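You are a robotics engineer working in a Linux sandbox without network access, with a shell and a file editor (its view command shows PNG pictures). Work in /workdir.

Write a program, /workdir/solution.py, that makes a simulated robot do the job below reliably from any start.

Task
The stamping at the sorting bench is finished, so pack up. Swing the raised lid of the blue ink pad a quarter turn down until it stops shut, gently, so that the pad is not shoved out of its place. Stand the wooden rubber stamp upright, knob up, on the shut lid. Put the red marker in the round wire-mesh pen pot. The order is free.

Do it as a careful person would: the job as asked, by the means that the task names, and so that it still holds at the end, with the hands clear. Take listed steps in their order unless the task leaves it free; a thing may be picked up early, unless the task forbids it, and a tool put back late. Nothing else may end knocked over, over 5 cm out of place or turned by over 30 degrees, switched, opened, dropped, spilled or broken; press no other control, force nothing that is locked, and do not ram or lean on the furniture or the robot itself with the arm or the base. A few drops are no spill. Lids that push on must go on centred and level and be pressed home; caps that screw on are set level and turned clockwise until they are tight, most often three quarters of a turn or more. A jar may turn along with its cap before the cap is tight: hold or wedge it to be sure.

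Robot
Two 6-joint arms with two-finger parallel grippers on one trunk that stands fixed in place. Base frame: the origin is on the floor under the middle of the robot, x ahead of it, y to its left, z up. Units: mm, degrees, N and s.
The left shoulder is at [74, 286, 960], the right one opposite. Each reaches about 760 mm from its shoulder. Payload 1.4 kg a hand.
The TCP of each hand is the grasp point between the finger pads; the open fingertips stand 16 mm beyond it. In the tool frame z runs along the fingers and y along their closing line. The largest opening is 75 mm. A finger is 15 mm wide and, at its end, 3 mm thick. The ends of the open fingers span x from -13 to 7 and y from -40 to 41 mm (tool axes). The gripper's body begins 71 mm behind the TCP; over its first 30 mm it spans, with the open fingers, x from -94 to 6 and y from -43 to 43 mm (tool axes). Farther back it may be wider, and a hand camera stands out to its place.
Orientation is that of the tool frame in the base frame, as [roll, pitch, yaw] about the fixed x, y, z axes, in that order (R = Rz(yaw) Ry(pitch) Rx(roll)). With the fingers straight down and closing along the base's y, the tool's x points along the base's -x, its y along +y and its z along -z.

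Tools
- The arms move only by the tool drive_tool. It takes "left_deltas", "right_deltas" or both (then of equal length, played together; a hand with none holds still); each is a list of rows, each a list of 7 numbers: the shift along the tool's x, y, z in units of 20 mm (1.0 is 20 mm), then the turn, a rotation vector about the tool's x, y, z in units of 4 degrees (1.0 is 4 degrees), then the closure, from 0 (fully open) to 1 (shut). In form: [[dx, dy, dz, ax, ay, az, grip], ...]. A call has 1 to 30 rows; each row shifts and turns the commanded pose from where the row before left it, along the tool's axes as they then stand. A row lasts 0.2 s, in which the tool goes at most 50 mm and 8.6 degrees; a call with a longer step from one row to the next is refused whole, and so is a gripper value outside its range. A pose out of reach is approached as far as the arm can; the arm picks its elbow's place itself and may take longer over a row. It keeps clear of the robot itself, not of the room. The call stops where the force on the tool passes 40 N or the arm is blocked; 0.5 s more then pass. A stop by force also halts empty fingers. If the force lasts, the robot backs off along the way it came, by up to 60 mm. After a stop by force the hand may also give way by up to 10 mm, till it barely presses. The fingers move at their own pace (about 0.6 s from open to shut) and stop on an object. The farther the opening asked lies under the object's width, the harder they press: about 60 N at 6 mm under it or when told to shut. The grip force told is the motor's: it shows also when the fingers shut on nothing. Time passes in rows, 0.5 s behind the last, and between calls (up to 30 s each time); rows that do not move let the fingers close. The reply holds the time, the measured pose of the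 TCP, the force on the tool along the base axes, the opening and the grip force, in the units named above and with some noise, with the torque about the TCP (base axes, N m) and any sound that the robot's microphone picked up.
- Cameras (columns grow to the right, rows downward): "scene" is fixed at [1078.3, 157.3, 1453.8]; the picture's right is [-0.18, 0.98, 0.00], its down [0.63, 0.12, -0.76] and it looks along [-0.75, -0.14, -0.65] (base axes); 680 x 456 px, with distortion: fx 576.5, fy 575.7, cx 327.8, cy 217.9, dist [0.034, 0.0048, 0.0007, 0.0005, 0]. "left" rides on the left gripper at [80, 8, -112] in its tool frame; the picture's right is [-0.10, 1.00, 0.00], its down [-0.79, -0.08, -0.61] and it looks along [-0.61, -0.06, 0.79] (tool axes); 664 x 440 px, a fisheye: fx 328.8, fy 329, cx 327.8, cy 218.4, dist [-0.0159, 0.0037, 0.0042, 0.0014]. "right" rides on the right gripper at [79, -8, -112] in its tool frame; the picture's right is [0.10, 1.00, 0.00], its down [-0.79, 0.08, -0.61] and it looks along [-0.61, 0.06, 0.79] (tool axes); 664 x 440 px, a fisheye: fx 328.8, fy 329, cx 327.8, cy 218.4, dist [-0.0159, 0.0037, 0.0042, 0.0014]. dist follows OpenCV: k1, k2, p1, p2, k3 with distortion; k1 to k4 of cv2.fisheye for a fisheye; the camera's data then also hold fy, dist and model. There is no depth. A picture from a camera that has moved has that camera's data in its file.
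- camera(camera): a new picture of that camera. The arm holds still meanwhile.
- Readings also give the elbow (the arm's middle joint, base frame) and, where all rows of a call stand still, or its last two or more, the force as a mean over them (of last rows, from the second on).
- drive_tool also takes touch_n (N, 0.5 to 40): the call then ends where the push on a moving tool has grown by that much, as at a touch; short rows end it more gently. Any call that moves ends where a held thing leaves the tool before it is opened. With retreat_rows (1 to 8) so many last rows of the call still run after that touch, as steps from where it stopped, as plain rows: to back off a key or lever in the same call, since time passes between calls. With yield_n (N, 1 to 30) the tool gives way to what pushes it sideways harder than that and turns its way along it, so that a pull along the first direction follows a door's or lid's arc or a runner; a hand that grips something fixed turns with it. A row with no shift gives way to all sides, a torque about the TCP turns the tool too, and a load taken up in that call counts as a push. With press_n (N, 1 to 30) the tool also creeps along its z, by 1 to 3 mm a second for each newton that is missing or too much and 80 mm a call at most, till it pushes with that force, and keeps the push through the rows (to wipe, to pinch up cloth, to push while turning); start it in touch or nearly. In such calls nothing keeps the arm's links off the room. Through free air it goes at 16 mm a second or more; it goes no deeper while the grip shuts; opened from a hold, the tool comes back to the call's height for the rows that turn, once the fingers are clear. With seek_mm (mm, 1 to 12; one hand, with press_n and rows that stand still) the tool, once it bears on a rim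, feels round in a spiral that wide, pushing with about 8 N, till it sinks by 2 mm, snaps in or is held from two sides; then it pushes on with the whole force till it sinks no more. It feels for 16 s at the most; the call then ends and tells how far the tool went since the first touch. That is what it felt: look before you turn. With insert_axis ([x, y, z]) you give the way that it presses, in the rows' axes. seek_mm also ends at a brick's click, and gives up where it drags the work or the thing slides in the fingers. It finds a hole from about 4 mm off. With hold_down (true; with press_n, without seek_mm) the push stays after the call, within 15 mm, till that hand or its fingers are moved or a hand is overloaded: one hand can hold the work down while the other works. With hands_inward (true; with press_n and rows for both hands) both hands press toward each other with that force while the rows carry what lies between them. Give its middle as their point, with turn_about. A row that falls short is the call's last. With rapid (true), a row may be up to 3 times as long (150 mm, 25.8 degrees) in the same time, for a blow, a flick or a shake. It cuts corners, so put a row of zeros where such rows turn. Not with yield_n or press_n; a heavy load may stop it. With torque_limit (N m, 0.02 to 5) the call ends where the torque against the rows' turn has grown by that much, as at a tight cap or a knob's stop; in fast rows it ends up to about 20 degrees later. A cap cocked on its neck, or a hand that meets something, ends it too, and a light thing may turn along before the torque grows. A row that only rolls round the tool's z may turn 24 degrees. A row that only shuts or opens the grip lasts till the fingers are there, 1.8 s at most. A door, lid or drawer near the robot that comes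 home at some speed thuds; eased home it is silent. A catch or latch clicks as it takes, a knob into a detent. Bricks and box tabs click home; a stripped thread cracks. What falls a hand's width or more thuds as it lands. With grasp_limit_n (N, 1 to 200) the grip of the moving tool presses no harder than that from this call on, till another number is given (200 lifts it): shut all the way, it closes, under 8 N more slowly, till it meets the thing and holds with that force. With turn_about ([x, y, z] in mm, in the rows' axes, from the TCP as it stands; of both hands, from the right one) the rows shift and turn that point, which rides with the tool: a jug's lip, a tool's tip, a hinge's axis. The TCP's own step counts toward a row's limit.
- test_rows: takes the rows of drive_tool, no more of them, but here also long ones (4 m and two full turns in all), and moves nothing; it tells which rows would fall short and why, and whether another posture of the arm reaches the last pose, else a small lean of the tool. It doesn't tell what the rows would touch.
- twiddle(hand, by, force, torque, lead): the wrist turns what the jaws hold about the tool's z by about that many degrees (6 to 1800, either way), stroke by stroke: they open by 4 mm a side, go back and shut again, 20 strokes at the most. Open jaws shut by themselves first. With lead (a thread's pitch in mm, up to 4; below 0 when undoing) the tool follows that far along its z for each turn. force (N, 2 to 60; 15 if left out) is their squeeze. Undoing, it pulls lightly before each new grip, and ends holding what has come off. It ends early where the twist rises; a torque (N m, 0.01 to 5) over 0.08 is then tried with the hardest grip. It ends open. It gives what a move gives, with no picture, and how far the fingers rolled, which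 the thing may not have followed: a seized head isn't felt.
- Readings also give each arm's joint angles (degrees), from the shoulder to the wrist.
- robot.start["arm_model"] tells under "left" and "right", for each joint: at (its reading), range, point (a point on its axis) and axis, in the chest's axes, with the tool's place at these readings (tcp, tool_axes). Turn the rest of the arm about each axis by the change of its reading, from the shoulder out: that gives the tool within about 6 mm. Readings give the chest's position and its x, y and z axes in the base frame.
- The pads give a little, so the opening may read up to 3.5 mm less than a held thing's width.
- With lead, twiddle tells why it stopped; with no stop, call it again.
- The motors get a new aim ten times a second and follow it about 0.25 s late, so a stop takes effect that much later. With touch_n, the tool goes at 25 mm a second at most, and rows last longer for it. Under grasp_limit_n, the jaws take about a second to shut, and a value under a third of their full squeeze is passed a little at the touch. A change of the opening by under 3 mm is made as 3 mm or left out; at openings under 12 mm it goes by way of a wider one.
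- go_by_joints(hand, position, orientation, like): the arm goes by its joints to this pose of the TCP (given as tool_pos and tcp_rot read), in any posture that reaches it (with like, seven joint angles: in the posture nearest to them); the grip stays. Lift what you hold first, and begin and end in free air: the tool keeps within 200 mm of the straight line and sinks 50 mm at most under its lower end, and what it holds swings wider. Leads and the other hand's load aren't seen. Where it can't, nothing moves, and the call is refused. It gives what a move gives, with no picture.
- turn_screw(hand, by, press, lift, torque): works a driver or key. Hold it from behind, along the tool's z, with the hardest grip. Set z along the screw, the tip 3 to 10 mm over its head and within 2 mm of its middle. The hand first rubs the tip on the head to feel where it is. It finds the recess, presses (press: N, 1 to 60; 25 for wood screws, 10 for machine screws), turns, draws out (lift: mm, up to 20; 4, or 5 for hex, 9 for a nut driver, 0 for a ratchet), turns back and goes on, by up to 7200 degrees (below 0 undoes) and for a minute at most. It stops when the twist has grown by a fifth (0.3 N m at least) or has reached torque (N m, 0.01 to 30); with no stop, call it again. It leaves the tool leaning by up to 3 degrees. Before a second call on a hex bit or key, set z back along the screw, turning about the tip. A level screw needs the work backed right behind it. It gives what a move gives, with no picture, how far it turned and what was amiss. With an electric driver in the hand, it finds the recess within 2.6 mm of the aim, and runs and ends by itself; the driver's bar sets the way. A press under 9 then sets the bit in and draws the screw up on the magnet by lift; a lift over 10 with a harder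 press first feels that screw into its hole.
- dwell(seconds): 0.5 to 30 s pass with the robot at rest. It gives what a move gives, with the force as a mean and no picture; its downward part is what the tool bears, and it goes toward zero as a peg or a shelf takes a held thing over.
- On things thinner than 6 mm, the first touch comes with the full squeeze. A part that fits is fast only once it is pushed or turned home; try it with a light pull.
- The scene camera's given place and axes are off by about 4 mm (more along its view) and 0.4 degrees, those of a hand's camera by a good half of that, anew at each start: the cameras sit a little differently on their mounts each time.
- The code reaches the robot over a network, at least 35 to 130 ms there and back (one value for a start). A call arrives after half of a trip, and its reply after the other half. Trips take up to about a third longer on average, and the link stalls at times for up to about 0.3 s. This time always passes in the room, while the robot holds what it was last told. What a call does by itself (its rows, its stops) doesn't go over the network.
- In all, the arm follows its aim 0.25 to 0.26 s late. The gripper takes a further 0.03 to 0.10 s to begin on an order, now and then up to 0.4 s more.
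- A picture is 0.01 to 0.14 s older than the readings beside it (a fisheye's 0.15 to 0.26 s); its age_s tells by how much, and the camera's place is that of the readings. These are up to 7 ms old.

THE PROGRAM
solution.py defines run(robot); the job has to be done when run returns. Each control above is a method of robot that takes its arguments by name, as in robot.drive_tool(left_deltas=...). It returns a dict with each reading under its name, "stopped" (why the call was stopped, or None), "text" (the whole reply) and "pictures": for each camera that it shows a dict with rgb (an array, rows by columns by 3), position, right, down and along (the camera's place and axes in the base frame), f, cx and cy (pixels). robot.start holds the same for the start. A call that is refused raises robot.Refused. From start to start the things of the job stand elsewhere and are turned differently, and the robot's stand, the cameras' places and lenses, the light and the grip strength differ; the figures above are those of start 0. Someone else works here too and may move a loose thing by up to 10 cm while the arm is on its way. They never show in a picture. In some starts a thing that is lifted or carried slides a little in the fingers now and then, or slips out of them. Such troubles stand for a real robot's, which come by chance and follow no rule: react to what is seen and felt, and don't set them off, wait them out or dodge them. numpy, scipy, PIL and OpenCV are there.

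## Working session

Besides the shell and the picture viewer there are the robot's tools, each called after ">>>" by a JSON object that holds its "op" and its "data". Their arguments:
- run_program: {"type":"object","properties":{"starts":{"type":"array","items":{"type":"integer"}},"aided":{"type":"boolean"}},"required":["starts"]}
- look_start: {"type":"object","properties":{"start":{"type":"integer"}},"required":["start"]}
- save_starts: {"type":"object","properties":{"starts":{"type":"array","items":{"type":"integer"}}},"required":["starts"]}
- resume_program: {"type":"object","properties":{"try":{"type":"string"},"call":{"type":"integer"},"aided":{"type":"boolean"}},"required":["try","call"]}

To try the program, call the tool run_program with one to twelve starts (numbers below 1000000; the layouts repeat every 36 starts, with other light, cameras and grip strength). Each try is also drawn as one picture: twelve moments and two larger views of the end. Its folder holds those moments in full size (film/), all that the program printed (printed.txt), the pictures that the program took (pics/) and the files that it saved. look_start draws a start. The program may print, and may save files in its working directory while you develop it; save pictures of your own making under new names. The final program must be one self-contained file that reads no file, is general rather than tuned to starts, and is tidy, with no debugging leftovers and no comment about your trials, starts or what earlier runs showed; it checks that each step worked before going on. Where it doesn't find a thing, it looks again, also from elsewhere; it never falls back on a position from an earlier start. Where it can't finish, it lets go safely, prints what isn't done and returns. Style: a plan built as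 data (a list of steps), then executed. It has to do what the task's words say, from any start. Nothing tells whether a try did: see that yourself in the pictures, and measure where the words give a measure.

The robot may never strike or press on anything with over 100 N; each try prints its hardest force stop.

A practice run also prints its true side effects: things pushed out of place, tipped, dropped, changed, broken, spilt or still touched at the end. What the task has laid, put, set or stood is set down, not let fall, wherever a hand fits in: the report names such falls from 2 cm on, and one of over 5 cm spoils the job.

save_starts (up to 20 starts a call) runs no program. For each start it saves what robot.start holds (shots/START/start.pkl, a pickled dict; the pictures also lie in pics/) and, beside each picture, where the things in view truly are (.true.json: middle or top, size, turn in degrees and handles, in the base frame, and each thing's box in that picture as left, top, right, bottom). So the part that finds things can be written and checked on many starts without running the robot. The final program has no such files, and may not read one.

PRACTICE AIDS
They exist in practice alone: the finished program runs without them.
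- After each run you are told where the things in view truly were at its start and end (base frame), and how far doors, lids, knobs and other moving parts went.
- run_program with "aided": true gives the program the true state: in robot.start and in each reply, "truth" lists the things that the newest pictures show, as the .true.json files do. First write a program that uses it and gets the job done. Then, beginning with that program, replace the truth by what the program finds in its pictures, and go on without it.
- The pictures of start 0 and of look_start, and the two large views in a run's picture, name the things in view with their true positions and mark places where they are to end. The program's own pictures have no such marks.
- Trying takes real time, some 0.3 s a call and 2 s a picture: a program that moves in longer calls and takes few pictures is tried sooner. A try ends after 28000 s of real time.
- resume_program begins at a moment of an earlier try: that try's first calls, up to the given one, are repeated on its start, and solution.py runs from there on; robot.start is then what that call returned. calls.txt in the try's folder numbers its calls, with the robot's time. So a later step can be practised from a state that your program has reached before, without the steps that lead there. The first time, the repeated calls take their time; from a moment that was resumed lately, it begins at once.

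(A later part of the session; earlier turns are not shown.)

```bash
cd /workdir && cat src/f_job.py
```

```text
# ---------------------------------------------------------------- the job

class Job:
    def __init__(self, robot):
        self.robot, self.things, self.missed = robot, Things(), {}
        self.forms = {shape.name: [shape] for shape in (OPEN_PAD, POT, MARKER, STAMP)}
        self.arms = [Arm(robot, side) for side in ("left", "right")]
        self.arm, self.pad_place = self.arms[0], None

    # ---- moving about

    def planner(self):
        """For the working arm, which also has to mind the other one unless that is parked."""
        others = [ball for arm in self.arms if arm is not self.arm and not arm.parked for ball in arm.balls()]
        return Planner(self.arm, self.things, others)

    def travel(self, target, opening=OPEN):
        arm = self.arm
        opening, speed = (arm.opening, 22) if arm.load else (opening, 35)
        if opening < arm.opening:
            arm.grip(opening, 3)
        arm.follow(arm.as_read(self.planner().route(target, max(opening, arm.width))), speed, opening)

    def retire(self, arm):
        self.arm = arm
        self.withdraw()
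        self.travel(arm.home, arm.opening)

    def park(self):
        """Both arms go home. Where one is stuck, the other makes room first."""
        for arm in 2 * sorted(self.arms, key=lambda arm: arm is not self.arm):
            if not arm.parked:
                self.do([(Job.retire, arm)])
        if not all(arm.parked for arm in self.arms):
            raise Setback("the hands are not clear of the bench")

    def take_turn(self, arm):
        """Only one arm at a time is over the bench."""
        if not all(other.parked for other in self.arms if other is not arm):
            self.park()
        self.arm = arm

    def withdraw(self):
        """Straight up, until hand and load are clear of everything."""
        arm = self.arm
        if arm.pressing:
            arm.relax()
        poses = arm.pose.shifted(np.outer(range(0, 161, 20), Z))
        costs = self.planner().strain(poses, arm.width if arm.load else OPEN, (), arm.load)
        rise = np.argmin(np.maximum(costs + BARRED * (poses.at[:, 2] < BENCH_Z + 120), 4))
        if rise:
            arm.line(poses[rise].shifted(12 * Z), 12)

    def face(self, name, near):
        """Go to where, close to a pose, the hand's camera sees a thing well."""
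        self.travel(*cheapest([self.planner().vantage(near, self.things[name])], f"see the {name}"))

    def overlook(self, thing, height, swing=0):
        """Take either empty hand to where it looks down on a thing."""
        plans = []
        for arm, pitch in product(self.arms, (0, 20, 40)):
            near = Pose([*thing.place[:2], BENCH_Z + height], hand_axes(heading_of(thing.place - arm.base) + swing, pitch))
            cost, pose = Planner(arm, self.things).vantage(near, thing)
            plans.append((cost + pitch / 30 + 3 * (arm is not self.arm), arm, pose))
        arm, pose = cheapest(plans, f"see the {thing.shape.name}")
        self.take_turn(arm)
        self.travel(pose)

    # ---- looking

    def view(self, arm=None):
        """A picture from the scene camera or a hand's. The hand's also shows how its load sits."""
        camera = arm.side if arm else "scene"
        picture = self.robot.camera(camera=camera)["pictures"][camera]
        view = View(picture)
        if arm:
            arm.reading = view.camera @ arm.camera.inverse()
            view.mount(arm)
            view.blind = arm.lens(arm.width).blind
            if arm.load:
                arm.load = arm.load._replace(pose=view.find_held(arm.load.shape, arm.pose, arm.load.grasped))
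                view.blind = arm.lens(arm.width, arm.load).blind
        for other in self.arms:
            if other is not arm:
                view.hide_balls(other.balls())
        return view

    def glance(self, but=None):
        """Note which things the scene camera plainly sees to have been moved, and tell their names."""
        view, moved = self.view(), []
        for name, old in self.things.items():
            new = name != but and view.find_again(old, [old.shape])
            if new and np.linalg.norm(new.place - old.place) > 35:
                if view.share_seen(old.shape, old.pose) > 0.7 or view.share_seen(new.shape, new.pose) > 0.9:
                    self.things[name] = new
                    moved.append(name)
        return moved

    def locate(self, *names):
        """Find the things whose places are not known: by the scene camera where it is sure, else by a search."""
        lost = [name for name in names if name not in self.things or not self.things[name].score]
        if not lost:
            self.glance()
            return
        self.park()
        for name in lost:
            self.things.pop(name, None)
        view = self.view()
        guesses = {name: view.find_any(self.forms[name], 400 * X, 750) for name in lost}
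        for name, found in guesses.items():
            if found and found[0].score > 1.2 and not (name in self.missed and found[0].matches(self.missed[name], 40)):
                self.things[name] = found[0]
        for name in lost:
            if name not in self.things:
                self.search(name, guesses[name])

    def search(self, name, guesses):
        """Look from above at the likely places, until two pictures from different sides agree on the thing."""
        places = [*guesses[:1], *filter(None, [self.missed.get(name)]), *self.things.values(), *guesses[1:4]]
        for swing in (0, 35, -35) * 3:
            if not places:
                break
            near = places.pop(0)
            if self.do([(Job.overlook, near, 190, swing)]):
                for found in self.view(self.arm).find_any(self.forms[name], near.place, 260)[:1]:
                    if found.score > 1 and any(found.matches(guess, 35) for guess in guesses):
                        self.things[name] = found
                        return
                    if found.score > 1:
                        guesses, places = [found, *guesses], [found, *places]

    def look(self, name):
        """Find a thing anew with the working hand's camera, and learn from it how the hand is held."""
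        self.glance(but=name)
        old, view = self.things[name], self.view(self.arm)
        new = view.find_again(old, self.forms[name])
        if new is None or new.score < 0.45:
            self.lose(name)
        self.things[name] = new
        if new.shape is not old.shape:
            raise Setback(f"the {name} is not as it was thought to be")
        self.arm.learn(new)
        view.mount(self.arm)
        self.note_neighbours(view, new)
        return view

    def note_neighbours(self, view, thing):
        """Narrow gaps are best judged within one picture."""
        for name, old in self.things.items():
            close = old is not thing and np.linalg.norm(old.place - thing.place) < old.shape.span + thing.shape.span + 20
            if close and view.share_seen(old.shape, old.pose) > 0.7:
                new = view.held_still().find_again(old, [old.shape])
                if new and new.score > 1:
                    self.things[name] = new

    def confirm(self, name):
        """A further look from where the hand is. The thing may be hidden or hard to make out from there."""
        if moved := self.glance(but=name):
            raise Setback(f"the {moved[0]} has been moved")
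        view, old = self.view(self.arm), self.things[name]
        new, in_sight = view.find_again(old, [old.shape]), view.share_seen(old.shape, old.pose) > 0.55
        if new and not new.matches(old):
            self.things[name] = new
            raise Setback(f"the {name} has been moved")
        if in_sight and not new and view.edge_evidence(old.shape, old.pose, 4) < 0.62:
            self.lose(name)
        if in_sight and new and new.score > 0.9 + np.linalg.norm(turn_vector(new.tilt)) / 8:
            self.things[name] = new
            self.arm.learn(new)

    def survey_pad(self):
        """The pad's pose, if possible by the scene camera, whose errors are the same each time."""
        self.park()
        old = self.things[Pad.name]
        new = self.view().find_again(old, [old.shape])
        return new.pose if new and new.score > 0.9 and new.matches(old, 60) else old.pose

    def doubt_everything(self):
        self.things.update({name: thing._replace(score=0.0) for name, thing in self.things.items()})

    def lose(self, name):
        """Until it has been looked for, the hand still keeps clear of where it was."""
        self.missed[name] = self.things[name] = self.things[name]._replace(score=0.0)
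        raise Setback(f"the {name} is not where it was")

    # ---- handling

    def approach(self, name, grasp, opening):
        """Bring the open fingers round a thing, and see on the way that it stays where it is."""
        arm = self.arm
        self.travel(grasp().shifted(50 * Z), opening)
        self.confirm(name)
        arm.settle(grasp().shifted(27 * Z), 3)
        self.confirm(name)
        if grasp().at[2] - tip_depth(grasp().axes) > BENCH_Z + 5:
            arm.settle(grasp().shifted(14 * Z), 2)
            arm.settle(grasp(), 2)
        elif not -12 < arm.lower(grasp(), 12) < 12:
            raise Setback(f"the fingertips did not find the bench beside the {name}")

    def raise_lid(self):
        """A lid that has fallen flat open offers nothing to push on, so it is first stood up."""
        self.forms[Pad.name] = PAD_FORMS
        if self.things[Pad.name].shape is FLAT_PAD:
            self.pad_place = self.pad_place or self.survey_pad()
            self.lead_pad(Planner.raise_lid)

    def restore_pad(self):
        """A pad that has slid or was swivelled for that is put back as it lay."""
        for _ in range(3):
            if not self.pad_place or self.things[Pad.name].shape is not OPEN_PAD:
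                return
            way_back = self.survey_pad().inverse() @ self.pad_place
            if separation(way_back, ORIGIN) < 18:
                return
            self.attempt([(Job.lead_pad, partial(Planner.move_pad, goal=way_back))])

    def lead_pad(self, plan):
        """Pinch the lid and lead it along a planned way, at the end of which it stands.
        The pinch is light, except on a side wall, where the lid would sag about the fingers' closing line."""
        way, _, _, arm = cheapest([(*plan(Planner(arm, self.things)), arm) for arm in self.arms], "take hold of the lid")
        self.take_turn(arm)

        def path():
            return self.things[Pad.name].pose @ way

        self.face(Pad.name, path()[0].shifted(100 * Z))
        self.look(Pad.name)
        way, opening, goal = cheapest([plan(self.planner())], "take hold of the lid")
        self.approach(Pad.name, lambda: path()[0], opening)
        arm.relax()
        arm.shunned.append((arm.pose.axes, 4))
        try:
            arm.grip(0.0, 1, grasp_limit_n=FULL_GRIP if abs(way[0].axes[0, 1]) > 0.7 else 1)
            if not 1 < arm.width < 12:
                raise Setback(f"the grip on the lid is {arm.width} mm wide")
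            arm.follow(arm.aim_for(path().shifted(arm.pose.at - path()[0].at)), 8)
            arm.relax()
            self.things[Pad.name] = Sighting(OPEN_PAD, self.things[Pad.name].pose @ goal)
        finally:
            arm.grip(opening - 10, 1)
            arm.grip(opening - 10, 0, grasp_limit_n=FULL_GRIP)
            arm.line(arm.pose.backed(30), 8)
        self.withdraw()

    def shut_lid(self):
        """Draw the shut fingertips slowly over the hinge from behind the lid, then feel that it lies on the pad."""
        if self.things[Pad.name].shape is not OPEN_PAD:
            return
        axes, arm = cheapest([(*Planner(arm, self.things).push(), arm) for arm in self.arms], "reach the lid")
        self.take_turn(arm)

        def arc():
            return push_path(self.things[Pad.name].pose, axes, np.linspace(PUSH_START, 12, 24))

        self.face(Pad.name, arc()[0].shifted(90 * Z))
        self.look(Pad.name)
        axes, = cheapest([self.planner().push()], "reach the lid")
        self.face(Pad.name, arc()[0].shifted(55 * Z))
        self.confirm(Pad.name)
        self.travel(arc()[0].shifted(50 * Z), 0.0)
        self.confirm(Pad.name)
        arm.settle(arc()[0], 3)
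        self.confirm(Pad.name)
        arm.follow(arm.aim_for(arc()), 5)
        pad = self.things[Pad.name] = self.things[Pad.name]._replace(shape=SHUT_PAD)
        arm.lower(push_path(pad.pose, axes, [0])[0], 6, push=0)
        arm.line(arm.pose.shifted(60 * Z))

    def bring_near(self, errand):
        """Where neither hand can take a thing straight to its goal, first lay it somewhere better."""
        def least_cost(things):
            return min(Planner(arm, things).carry(errand)[0] for arm in self.arms)

        if least_cost(self.things) < BARRED:
            return
        origin = self.things[errand.name]
        goals, entries, cost = on_bench(self.things, origin, self.things[errand.target].place)
        cost += [least_cost(Things({**self.things, errand.name: origin._replace(pose=goal)})) for goal in goals]
        relay = errand._replace(target=BENCH, goals=lambda things: (goals, entries, cost))
        self.pick(relay)
        self.set_down(relay)
        self.locate(errand.name)

    def pick(self, errand):
        name = errand.name
        choice, _, arm = cheapest([(*Planner(arm, self.things).carry(errand), arm) for arm in self.arms], f"take the {name}")
        self.take_turn(arm)

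        def grasp():
            return errand.grasps(self.things[name].pose)[0][choice]

        self.face(name, grasp().shifted(100 * Z))
        self.look(name)
        choice, opening = cheapest([self.planner().carry(errand)], f"take the {name}")
        self.approach(name, grasp, opening)
        held = grasp().inverse() @ self.things[name].pose
        self.confirm(name)
        arm.grip(0.0, 6)
        origin = self.missed[name] = self.things.pop(name)
        self.forms[name] = errand.forms
        if not errand.width[0] < arm.width < errand.width[1]:
            arm.grip(opening, 4)
            raise Setback(f"the grip on the {name} is {arm.width} mm wide")
        arm.load = Load(origin, held, held)
        arm.line(arm.pose.shifted(60 * Z), 10)

    def set_down(self, errand):
        arm, what = self.arm, f"set the {errand.name} down"

        def hand(stage):
            return errand.goals(self.things)[stage][choice] @ arm.load.pose.inverse()

        self.glance()
        choice, = cheapest([self.planner().set_down(errand, arm.load)], what)
        if errand.target != BENCH:
            self.face(errand.target, hand(ENTRY))
            self.look(errand.target)
            choice, = cheapest([self.planner().set_down(errand, arm.load, as_held=True)], what)
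        self.travel(hand(ENTRY))
        if errand.target != BENCH:
            self.confirm(errand.target)
        arm.settle(hand(ENTRY), 4)
        if not -18 < arm.lower(hand(GOAL), 18) < 18:
            raise Setback(f"the {errand.name} did not come to rest at the right height")
        if errand.target != BENCH:
            self.confirm(errand.target)
        self.let_go(errand.free)

    def let_go(self, opening):
        arm = self.arm
        arm.load = None
        arm.grip(arm.width + 3, 2)
        arm.grip(opening, 5)
        arm.line(arm.pose.backed(50), 10)
        arm.line(arm.pose.shifted(50 * Z), 20)

    def deliver(self):
        """Try once more to take the load where it belongs."""
        if self.arm.load:
            self.set_down(ERRANDS[self.arm.load.shape.name])

    def put_back(self):
        """Free the hand: set its load down on the bench, best where it lay."""
        if self.arm.load:
            origin = self.arm.load.origin
            goals = on_bench(self.things, origin, origin.place)
            self.set_down(ERRANDS[origin.shape.name]._replace(target=BENCH, goals=lambda things: goals))

    def put_down_here(self):
        """The last resort to free the hand: straight down until something bears the load."""
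        arm = self.arm
        if arm.load:
            try:
                arm.lower(arm.pose.shifted((BENCH_Z - arm.pose.at[2]) * Z), 0)
            finally:
                self.let_go(arm.width + 25)

    # ---- checking

    def check_lid(self):
        """From above, the lid's bright top shows where the felt was. Once shut, it stays so."""
        self.locate(Pad.name)
        self.overlook(self.things[Pad.name], 130)
        self.look(Pad.name)
        pad = self.things[Pad.name]
        if pad.shape is not SHUT_PAD or pad.score < 1.1:
            raise Setback("the lid is not seen to be shut")
        self.forms[Pad.name] = [SHUT_PAD]

    def require_shut_lid(self):
        if self.things[Pad.name].shape is not SHUT_PAD:
            raise Setback("the lid is not shut")

    def check_marker(self):
        """Its red barrel shows in the pot's mouth, and it is not lying beside the pot."""
        for swing in (0, 40, -40) * (Marker.name not in self.things):
            self.things[Pot.name], self.forms[Pot.name] = self.things[Pot.name]._replace(shape=FULL_POT), [FULL_POT]
            self.overlook(self.things[Pot.name], 225, swing)
            view, pot = self.look(Pot.name), self.things[Pot.name]
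            if any(lying.score > 1 and not lying.overlaps(pot) for lying in view.find(MARKER, pot.place, 190)):
                break
            if view.area(RED, pot.pose.outer(ring(Pot.RADIUS, Pot.HEIGHT, 10)[0])) > 100:
                return
        self.things[Pot.name], self.forms[Pot.name] = self.things[Pot.name]._replace(shape=POT), [POT]
        raise Setback("the marker is not in the pot")

    def check_stamp(self):
        """It stands upright, well inside the lid's edges."""
        for swing in (0, 40) * (Stamp.name not in self.things):
            pad = self.things[Pad.name]
            self.overlook(Sighting(STAMP_ON_LID, pad.pose @ STAMP_ON_LID.rest), 160, swing)
            view = self.view(self.arm)
            for stamp in view.find_any([STAMP_ON_LID, *STAMP_TO_LID.forms[1:]], pad.place, 130)[:1]:
                if stamp.shape is STAMP_ON_LID and stamp.score > 1:
                    view.hide_balls(carried(stamp.pose, Stamp.balls))
                    pad = view.find_again(pad, [SHUT_PAD])
                    if pad and np.all(abs(pad.pose.inner(stamp.pose.at)[:2]) < [32, 22]):
                        self.things[Stamp.name], self.things[Pad.name] = stamp, pad
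                        return
        raise Setback("the stamp is not standing on the lid")

    # ---- running a list of actions

    def do(self, actions):
        """Whether all actions went through."""
        try:
            for action, *arguments in actions:
                action(self, *arguments)
        except (Setback, self.robot.Refused) as setback:
            print(f"setback: {setback}")
            return False
        return True

    def attempt(self, actions):
        """The same, but after a setback the hand is left empty and clear."""
        if self.do(actions):
            return True
        self.arm.shunned.append((self.arm.pose.axes, 1))
        any(self.do(recovery) for recovery in RECOVERIES)
        return False

    def try_step(self, step):
        """Only the checks tell whether a step is done."""
        self.attempt(step.actions)
        return self.attempt(step.checks)


# ---------------------------------------------------------------- the plan

Step = namedtuple("Step", "title actions checks")
ROUNDS, TRIES = 3, 3
PLAN = [
    Step("shut the lid of the ink pad",
         actions=[(Job.locate, Pad.name, Pot.name, Marker.name, Stamp.name),
                  (Job.raise_lid,),
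                  (Job.restore_pad,),
                  (Job.shut_lid,)],
         checks=[(Job.check_lid,)]),
    Step("put the marker in the pen pot",
         actions=[(Job.locate, Pot.name, Marker.name),
                  (Job.bring_near, MARKER_TO_POT),
                  (Job.pick, MARKER_TO_POT),
                  (Job.set_down, MARKER_TO_POT)],
         checks=[(Job.check_marker,)]),
    Step("stand the stamp on the shut lid",
         actions=[(Job.locate, Pad.name, Stamp.name),
                  (Job.require_shut_lid,),
                  (Job.bring_near, STAMP_TO_LID),
                  (Job.pick, STAMP_TO_LID),
                  (Job.set_down, STAMP_TO_LID)],
         checks=[(Job.check_stamp,)]),
]
RECOVERIES = 2 * [[(Job.withdraw,), (Job.deliver,)]] + 3 * [[(Job.withdraw,), (Job.put_back,)]] + [[(Job.put_down_here,)]]


def run(robot):
    """A step that fails is taken up afresh after the others, which may have cleared its way."""
    job, undone = Job(robot), PLAN
    for _ in range(ROUNDS):
        undone = [step for step in undone if not any(job.try_step(step) for _ in range(TRIES))]
        job.doubt_everything()
    any(job.attempt([(Job.park,)]) for _ in range(3))
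    print(f"Not done: {'; '.join(step.title for step in undone)}." if undone else "All done.")
```

```bash
cd /workdir && cat src/c_view.py
```

```text
# ---------------------------------------------------------------- finding things in a picture

class Sighting(namedtuple("Sighting", "shape pose score tilt sag", defaults=(1.0, np.eye(3), 0.0))):
    """Where a thing was seen and how well, and how much the hand that saw it was tilted and too low."""

    @property
    def place(self):
        return self.pose.outer(self.shape.key_spot)

    def offset(self, other):
        """How far apart two sightings are; a turn counts as far as it moves the thing's ends."""
        yaw, period = turn_vector(self.pose.axes @ other.pose.axes.T)[2], 360 if self.shape.yaws[-1] > 180 else 180
        turned = abs((yaw + period / 2) % period - period / 2) * (len(self.shape.yaws) > 1)
        return np.linalg.norm(self.place - other.place) + np.radians(turned) * self.shape.span

    def matches(self, other, within=25):
        return self.shape is other.shape and self.offset(other) < within

    def turned_like(self, other):
        """A thing that looks the same after a half turn is taken to face the way it did before."""
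        flip = self.shape.yaws[-1] < 180 and self.pose.axes[:, 0] @ other.pose.axes[:, 0] < 0
        return self._replace(pose=self.pose @ Pose(np.zeros(3), turn(Z, 180 * flip)))

    def overlaps(self, other):
        middles = other.pose.inner(self.pose.outer(self.shape.balls[:, :3]))
        return other.shape.solids[0].distance(middles).min() <= 0


def camera_pose(picture):
    axes = np.column_stack([picture["right"], picture["down"], picture["along"]])
    return Pose(picture["position"], Rotation.from_matrix(axes).as_matrix())


def colour_maps(rgb):
    r, g, b = cv2.split(cv2.GaussianBlur(rgb, (0, 0), 0.8))
    warm, light = (r - b) / (r + b + 10), (r + g + b) / 3
    redness = (r - g) / (r + g + 10)
    cloth = abs(warm + 0.42) <= max(0.2, np.percentile(abs(warm + 0.42), 2))
    blueness, glow = warm / np.median(warm[cloth]), np.log2((light + 1) / np.median(light[cloth] + 1))
    tin, red = ramp(-warm, -0.1, 0.0), ramp(redness, 0.08, 0.2) * ramp((g - b) / (r + 10), 0.2, 0.1)
    glare = ramp(b, 225, 245)
    return [ramp(warm, 0.05, 0.15) * ramp(redness, -0.03, 0.01) * ramp(redness, 0.36, 0.26) * ramp(g - b, 0, 6) * ramp(r, 45, 75),
            red * ramp(warm, 0.03, 0.14),
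            red,
            ramp(light, 60, 110) * ramp(abs(warm), 0.25, 0.15),
            ramp(abs(warm), 0.26, 0.14) * ramp(light, 150, 115) * ramp(redness, 0.2, 0.1),
            tin,
            tin * (0.3 + 0.7 * ramp(blueness, 0.75, 0.55) * ramp(glow + 1.5 * blueness, 1.5, 1.2)),
            tin * np.maximum(0.3 + 0.7 * ramp(blueness, 0.03, 0.15) * ramp(glow + 0.8 * blueness, 0.85, 1.1), 0.7 * glare),
            np.full_like(light, 0.65),
            ramp(-warm, 0.04, 0.14)]


def edge_maps(rgb, cloth):
    """For each direction, how much each pixel lies on a straight edge, measured against the cloth's own mottle."""
    smooth = cv2.GaussianBlur(np.sqrt(rgb + 10), (0, 0), 0.7)
    gx, gy = cv2.Scharr(smooth, -1, 1, 0), cv2.Scharr(smooth, -1, 0, 1)
    mottle = np.vstack([gx[cloth], gy[cloth]]) if cloth.sum() > 2000 else gx.reshape(-1, 3)
    size = np.linalg.norm(mottle, axis=1)
    mottle = mottle[size <= np.percentile(size, 85)]
    spread = mottle.T @ mottle / len(mottle)
    whiten = np.linalg.inv(np.linalg.cholesky(spread + (0.03 * np.trace(spread) + 1e-6) * np.eye(3))).astype(np.float32)
    gx, gy = gx @ whiten.T, gy @ whiten.T
    v, u = np.mgrid[-6:7, -6:7]
    maps = []
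    for angle in np.arange(EDGE_BINS) * np.pi / EDGE_BINS:
        c, s = float(np.cos(angle)), float(np.sin(angle))
        line = np.exp(-(u * c + v * s) ** 2 / 18 - (v * c - u * s) ** 2 / 0.4).astype(np.float32)
        line /= line.sum()
        across = np.square(cv2.filter2D(gy * c - gx * s, -1, line)) @ np.ones(3, np.float32)
        along = cv2.filter2D(np.square(gx * c + gy * s) @ np.ones(3, np.float32), -1, line)
        maps.append(across / (cv2.dilate(across, np.ones((3, 3))) + 2 * along + 6))
    return maps


class Lens:
    """A camera at a pose, and the parts of its picture in which it can't see the bench."""

    def __init__(self, picture, camera):
        self.picture, self.camera = picture, camera
        self.blind = np.ones(picture["rgb"].shape[:2], bool)
        self.blind[2:-2, 2:-2] = False
        if picture["model"] == "fisheye":
            v, u = np.indices(self.blind.shape)
            self.blind |= np.hypot(u - picture["cx"], v - picture["cy"]) > 1.04 * picture["f"]

    def project(self, points):
        p = self.picture
        x, y, z = np.moveaxis(self.camera.inner(points).astype(np.float32), -1, 0)
        k = [float(value) for value in p["dist"]]
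        if p["model"] == "fisheye":
            radius = np.sqrt(x * x + y * y) + 1e-6
            angle = np.arctan2(radius, z)
            s = angle * angle
            scale = angle * (1 + s * (k[0] + s * (k[1] + s * (k[2] + s * k[3])))) / radius
            x, y = x * scale, y * scale
        else:
            z = np.maximum(z, 1)
            x, y = np.clip(x / z, -2, 2), np.clip(y / z, -2, 2)
            s = x * x + y * y
            scale = 1 + s * (k[0] + s * (k[1] + s * k[4]))
            x, y = (x * scale + 2 * k[2] * x * y + k[3] * (s + 2 * x * x),
                    y * scale + 2 * k[3] * x * y + k[2] * (s + 2 * y * y))
        return p["cx"] + p["f"] * x, p["cy"] + p["fy"] * y

    def pixels(self, points):
        u, v = self.project(points)
        height, width = self.blind.shape
        return np.clip(v + 0.5, 0, height - 1).astype(int), np.clip(u + 0.5, 0, width - 1).astype(int)

    def pixels_per_mm(self, point):
        return self.picture["f"] / np.linalg.norm(point - self.camera.at)

    def sees(self, points):
        return ~self.blind[self.pixels(points)]

    def hull_mask(self, points):
        corners = cv2.convexHull(np.column_stack(self.project(points)).astype(np.int32))
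        return cv2.fillConvexPoly(np.zeros(self.blind.shape, np.uint8), corners, 1) > 0

    def hide_hulls(self, hulls):
        for points in hulls:
            self.blind |= self.hull_mask(points)

    def hide_balls(self, balls):
        mask = np.zeros(self.blind.shape, np.uint8)
        for ball, u, v in zip(balls, *self.project(balls[:, :3])):
            if self.camera.inner(ball[:3])[2] > ball[3]:
                cv2.circle(mask, (int(u), int(v)), int(ball[3] * self.pixels_per_mm(ball[:3])), 1, -1)
        self.blind |= mask > 0


class View(Lens):
    """A picture with the evidence for edges and colours in it."""
    UNSEEN, NO_EVIDENCE = np.array([0.2] * EDGE_BINS + [0.8] * len(COLOURS)), 0.2 * 0.8 ** 2

    def __init__(self, picture):
        super().__init__(picture, camera_pose(picture))
        self.tcp, self.likeliest = None, np.zeros(6)
        rgb = np.asarray(picture["rgb"], np.float32)
        colours = colour_maps(rgb)
        self.maps = np.stack(edge_maps(rgb, colours[-1] > 0.9) + colours)

    def mount(self, arm):
        """Put the camera where the hand is believed to be. Fits will lean back a little toward the plain reading."""
        self.camera, self.tcp = arm.pose @ arm.camera, arm.pose.at
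        self.likeliest = 0.35 * np.array([0, 0, 0, *turn_vector(arm.tilt)[:2], -arm.sag])

    def held_still(self):
        """The same picture, for fits that take the camera's pose as it stands."""
        view = copy(self)
        view.tcp, view.likeliest = None, np.zeros(6)
        return view

    def evidence(self, reach):
        """The maps with each edge spread over so many pixels to either side, and neutral where the camera is blind."""
        maps, reach = self.maps.copy(), round(reach)
        maps[:, self.blind] = self.UNSEEN[:, None]
        for edges in maps[:EDGE_BINS * (reach > 0)]:
            disc = cv2.getStructuringElement(cv2.MORPH_ELLIPSE, (2 * reach + 1,) * 2)
            edges[:] = cv2.GaussianBlur(cv2.dilate(edges, disc), (0, 0), reach / 2)
        return maps

    def share_seen(self, shape, pose):
        outline = pose.outer(shape.template(pose.inner(self.camera.at), 6).points)
        return np.mean(self.sees(outline) & ~CROSSBEAM.covers(self.camera.at, outline, False))

    def area(self, colour, outline):
        """About how many square millimetres of a colour show within an outline."""
        return self.maps[colour][self.hull_mask(outline) & ~self.blind].sum() / self.pixels_per_mm(outline.mean(0)) ** 2

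    def scorer(self, shape, pose, step, maps):
        """A function that rates poses near this one: the mean edge evidence, scaled down where colours are amiss."""
        template = shape.template(pose.inner(self.camera.at), step)
        u0, v0 = self.project(pose.outer(template.points))
        u1, v1 = self.project(pose.outer(template.points + template.tangents))
        bins = np.rint(np.arctan2(v1 - v0, u1 - u0) * EDGE_BINS / np.pi).astype(int) % EDGE_BINS
        weights = np.hypot(u1 - u0, v1 - v0)
        points, layers = np.vstack([template.points, template.spots]), np.concatenate([bins, template.colours])

        def rate(poses):
            values = maps[(layers, *self.pixels(poses.outer(points)))]
            return values[:, :len(bins)] @ weights / (weights.sum() + 1e-6) * values[:, len(bins):].mean(1) ** 2

        return rate

    def candidates(self, shape, middle, radius, count):
        """The best few distinct (x, y, yaw) on a coarse grid, for the thing at rest."""
        line = np.arange(-radius, radius + 1, 5.0)
        spots = np.stack(np.meshgrid(middle[0] + line, middle[1] + line, [BENCH_Z]), -1).reshape(-1, 3)
        key = self.pixels(spots + shape.rest.outer(shape.key_spot))
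        coloured = cv2.dilate(self.maps[shape.key_colour] * ~self.blind, np.ones((5, 5)))[key] > 0.5
        distances = np.hypot(*(spots - middle)[:, :2].T)
        spots = spots[(coloured | (distances < 20)) & (distances <= radius) & on_near_bench(spots)]
        if not len(spots):
            return []
        scale = self.pixels_per_mm(np.median(spots, axis=0))
        maps = self.evidence(3 * scale)
        tiles = np.floor(spots[:, :2] * scale / (0.25 * self.picture["f"])) @ [1, 1000]
        scores = np.zeros((len(spots), len(shape.yaws)))
        for tile, (i, yaw) in product(np.unique(tiles), enumerate(shape.yaws)):
            poses = Pose(spots[tiles == tile], turn(Z, yaw)) @ shape.rest
            scores[tiles == tile, i] = self.scorer(shape, Pose(poses.at.mean(0), poses.axes[0]), 12, maps)(poses)
        best = []
        while len(best) < count and scores.max() > 0.05:
            i, j = np.unravel_index(scores.argmax(), scores.shape)
            best.append((*spots[i, :2], shape.yaws[j]))
            alike = np.cos(np.radians(shape.yaws - shape.yaws[j])) > 0.9
            scores[np.ix_(np.linalg.norm(spots - spots[i], axis=1) < 11, alike)] = 0
        return best

    def fit(self, shape, poses_of, spread, doubt, reaches, likeliest=0.0):
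        """Climb to the best parameters by the cross-entropy method; doubt is each one's prior deviation.
        The score is 0 for no evidence at all, and 1 for a fair match of the part that is in sight."""
        random = np.random.default_rng(0)
        mean, root = np.zeros(len(spread)), np.diag(spread)
        for maps in reaches:
            rate = self.scorer(shape, poses_of(mean[None])[0], 3.5, maps)
            for _ in range(6):
                tries = mean + random.normal(size=(90, len(mean))) @ root
                unlikely = 0.006 * np.square((tries - likeliest) / doubt).sum(1)
                elite = tries[np.argsort(rate(poses_of(tries)) - unlikely)[-14:]]
                root = np.linalg.cholesky(0.5 * root.T @ root + 0.5 * (elite - mean).T @ (elite - mean) / len(elite)).T
                mean = elite.mean(0)
        poses = poses_of(mean[None])
        share = max(self.share_seen(shape, poses[0]), 0.65)
        return mean, float(rate(poses)[0] - self.NO_EVIDENCE) / (shape.fair - self.NO_EVIDENCE) / share

    def refine(self, shape, x, y, yaw, reaches):
        """Fit the thing at rest. A hand's camera is not quite where it is read, so its tilt and height are fitted too."""
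        eye, pivot = self.camera.at, shape.rest.outer(shape.key_spot)[2] * Z
        tcp, loose = (eye, 0.05) if self.tcp is None else (self.tcp, 1.0)

        def frames(p):
            tilt = Rotation.from_rotvec(p[:, 3:5] @ [X, Y], degrees=True).as_matrix()
            up, sight = tilt[:, :, 2], np.array([x, y, BENCH_Z]) + pivot + p[:, :2] @ [X, Y] - eye
            depth = (up @ (tcp - eye) - (tcp[2] - BENCH_Z - pivot[2] - p[:, 5])) / np.sum(up * sight, axis=1)
            return tilt, Pose(eye + depth[:, None] * sight - tilt @ pivot, tilt @ turn(Z, yaw + p[:, 2])) @ shape.rest

        best, score = self.fit(shape, lambda p: frames(p)[1], [3, 3, 4, 2 * loose, 2 * loose, 3 * loose],
                               [99, 99, 99, 3 * loose, 3 * loose, 5 * loose], reaches, self.likeliest)
        tilt, pose = (item[0] for item in frames(best[None]))
        if shape is FLAT_PAD and score > 0.5:
            score *= 0.5 + 0.5 * ramp(self.edge_evidence(FlatLid(), pose, 1.0), 0.35, 0.5)
        return Sighting(shape, Pose(tcp + (pose.at - tcp) @ tilt - best[5] * Z, tilt.T @ pose.axes), score, tilt.T, best[5])

    def find(self, shape, middle, radius, *guesses):
        """Sightings of the thing within a radius of a place, the best first."""
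        candidates = [*guesses, *self.candidates(shape, np.array(middle, float), radius, 6 if radius < 200 else 9)]
        if not candidates:
            return []
        scale = self.pixels_per_mm(np.array([*candidates[0][:2], BENCH_Z]))
        reaches = [self.evidence(mm * scale) for mm in (2.5, 1.0, 0)]
        found = [self.refine(shape, *candidate, reaches) for candidate in candidates]
        return sorted((new for new in found if np.hypot(*(new.place - middle)[:2]) < radius + 50), key=lambda new: -new.score)

    def find_any(self, shapes, middle, radius, *guesses):
        """The same for any of several forms. A lid may lean forward, and no part of a flat pad is a pad by itself."""
        found = [new for shape in shapes for new in self.find(shape, middle, radius, *guesses)]
        if OPEN_PAD in shapes and all(new.score < 1.2 for new in found):
            found += [new._replace(shape=OPEN_PAD) for new in self.find(LEANING_PAD, middle, radius, *guesses)]
        for flat in [new for new in found if new.shape is FLAT_PAD and new.score > 1]:
            found = [new for new in found if new.shape is FLAT_PAD or np.linalg.norm(new.place - flat.pose.outer(Pad.HALF_WIDTH * Y)) > 70]
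        return sorted(found, key=lambda new: -new.score)

    def find_again(self, old, shapes):
        """The best sighting near an earlier one, or None. It takes less to believe that the thing has stayed."""
        guess = (*old.place[:2], turn_vector(old.pose.axes @ old.shape.rest.axes.T)[2])
        found = [new.turned_like(old) for new in self.find_any(shapes, old.place, 130, guess)]
        found = [new for new in found if new.score > (0.35 if new.matches(old) else 1)]
        merits = [new.score + 0.3 if new.offset(old) < 25 else new.score * self.share_seen(new.shape, new.pose) for new in found]
        return found[np.argmax(merits)] if found else None

    def edge_evidence(self, shape, pose, within):
        """How well a thing's edges show within so many mm, whatever glare does to its colours."""
        maps = self.evidence(min(within * self.pixels_per_mm(pose.outer(shape.key_spot)), 14))
        maps[EDGE_BINS:] = 1
        return self.scorer(shape, pose, 3.5, maps)(pose[None])[0]

    def find_held_marker(self, hand, grasped):
        """The marker stays in the plane between the fingers, where each of a fan of sight lines
        meets its white end, its red barrel or neither. That tells its pose even when it points at the camera.
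        Red that also shows beside that plane belongs to the background."""
        eye, bearings = hand.inner(self.camera.at), np.arange(-56, -1, 0.25)
        fan = eye * [1, 0, 1] + 175 * turn(Y, bearings) @ Z + np.outer(range(-36, 37, 2), Y)[:, None]
        whites, reds = (self.maps[colour][self.pixels(hand.outer(fan))] for colour in (WHITE, SHADED_RED))
        beside = cv2.blur(np.array([reds[:9].max(0), reds[-9:].max(0)]), (15, 1)).max(0)
        white, red = whites[14:-14].max(0), np.minimum(reds[14:-14].max(0), 1 - 0.8 * beside)
        swing, slide, shift = grid(np.arange(-69, 70, 1.5), range(-18, 19, 3), np.arange(-4.5, 5, 1.5))
        pivot, along = grasped.outer(grasped.inner(10 * Z)[2] * Z), grasped.axes[:, 2]
        poses = Pose(pivot, turn(Y, swing)) @ grasped.shifted(np.outer(slide, along) + np.outer(shift, np.cross(Y, along)) - pivot)
        ends, flank = np.array([0, *Marker.BARREL, Marker.LENGTH]), (Marker.RADIUS - 0.5) * np.cross(Y, poses.axes[..., 2])
        x, _, z = np.moveaxis(poses.outer(np.outer(ends, Z))[:, :, None] + np.stack([flank, -flank], 1)[:, None] - eye, -1, 0)
        corners = np.degrees(np.arctan2(x, z))
        corners = np.concatenate([corners[:, :-1], corners[:, 1:]], -1)
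        met = (corners.min(-1, keepdims=True) < bearings) & (bearings < corners.max(-1, keepdims=True))
        level = poses.inverse().outer(eye)[:, 2:]
        nearest = np.where(met, abs(level - np.clip(level, ends[:-1], ends[1:]))[..., None], np.inf).argmin(1)
        evidence = (met[:, 0] & (nearest == 0)) @ (1.3 * white - 1) + (nearest == 1) @ (1.6 * red - 0.6)
        return poses[np.argmax(evidence - abs(swing) / 12 - np.square(slide / 6) - np.square(shift / 2.5))]

    def find_held(self, shape, hand, grasped):
        """The pose in the hand of a thing that may have slid or swung between the fingers since it was grasped."""
        if shape is MARKER:
            return self.find_held_marker(hand, grasped)
        reaches = [self.evidence(reach) for reach in (9, 3, 0)]
        for maps in reaches:
            maps[CLOTH] = 1
        doubt = np.array([4, 2, 5, 2, 10, 2])

        def slid(p):
            return Pose(p[:, :3], Rotation.from_rotvec(p[:, 3:], degrees=True).as_matrix()) @ grasped

        unmoved = self.fit(shape, lambda p: hand @ slid(p), np.ones(6), np.full(6, 2), reaches[1:])[1]
        fits = [self.fit(shape, lambda p: hand @ slid(p), doubt * boldness, doubt, reaches) for boldness in (0.5, 1, 2)]
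        score, best = max(((score - 0.04 * np.square(p / doubt).sum(), p) for p, score in fits), key=lambda fit: fit[0])
        return slid(best[None])[0] if score > max(unmoved + 0.25, 0.9) else grasped


def on_near_bench(points):
    sideways = abs(points[..., 1]) - 300
    return (np.hypot(points[..., 0] - 60, sideways) < 760) & (points[..., 0] > -50)
```

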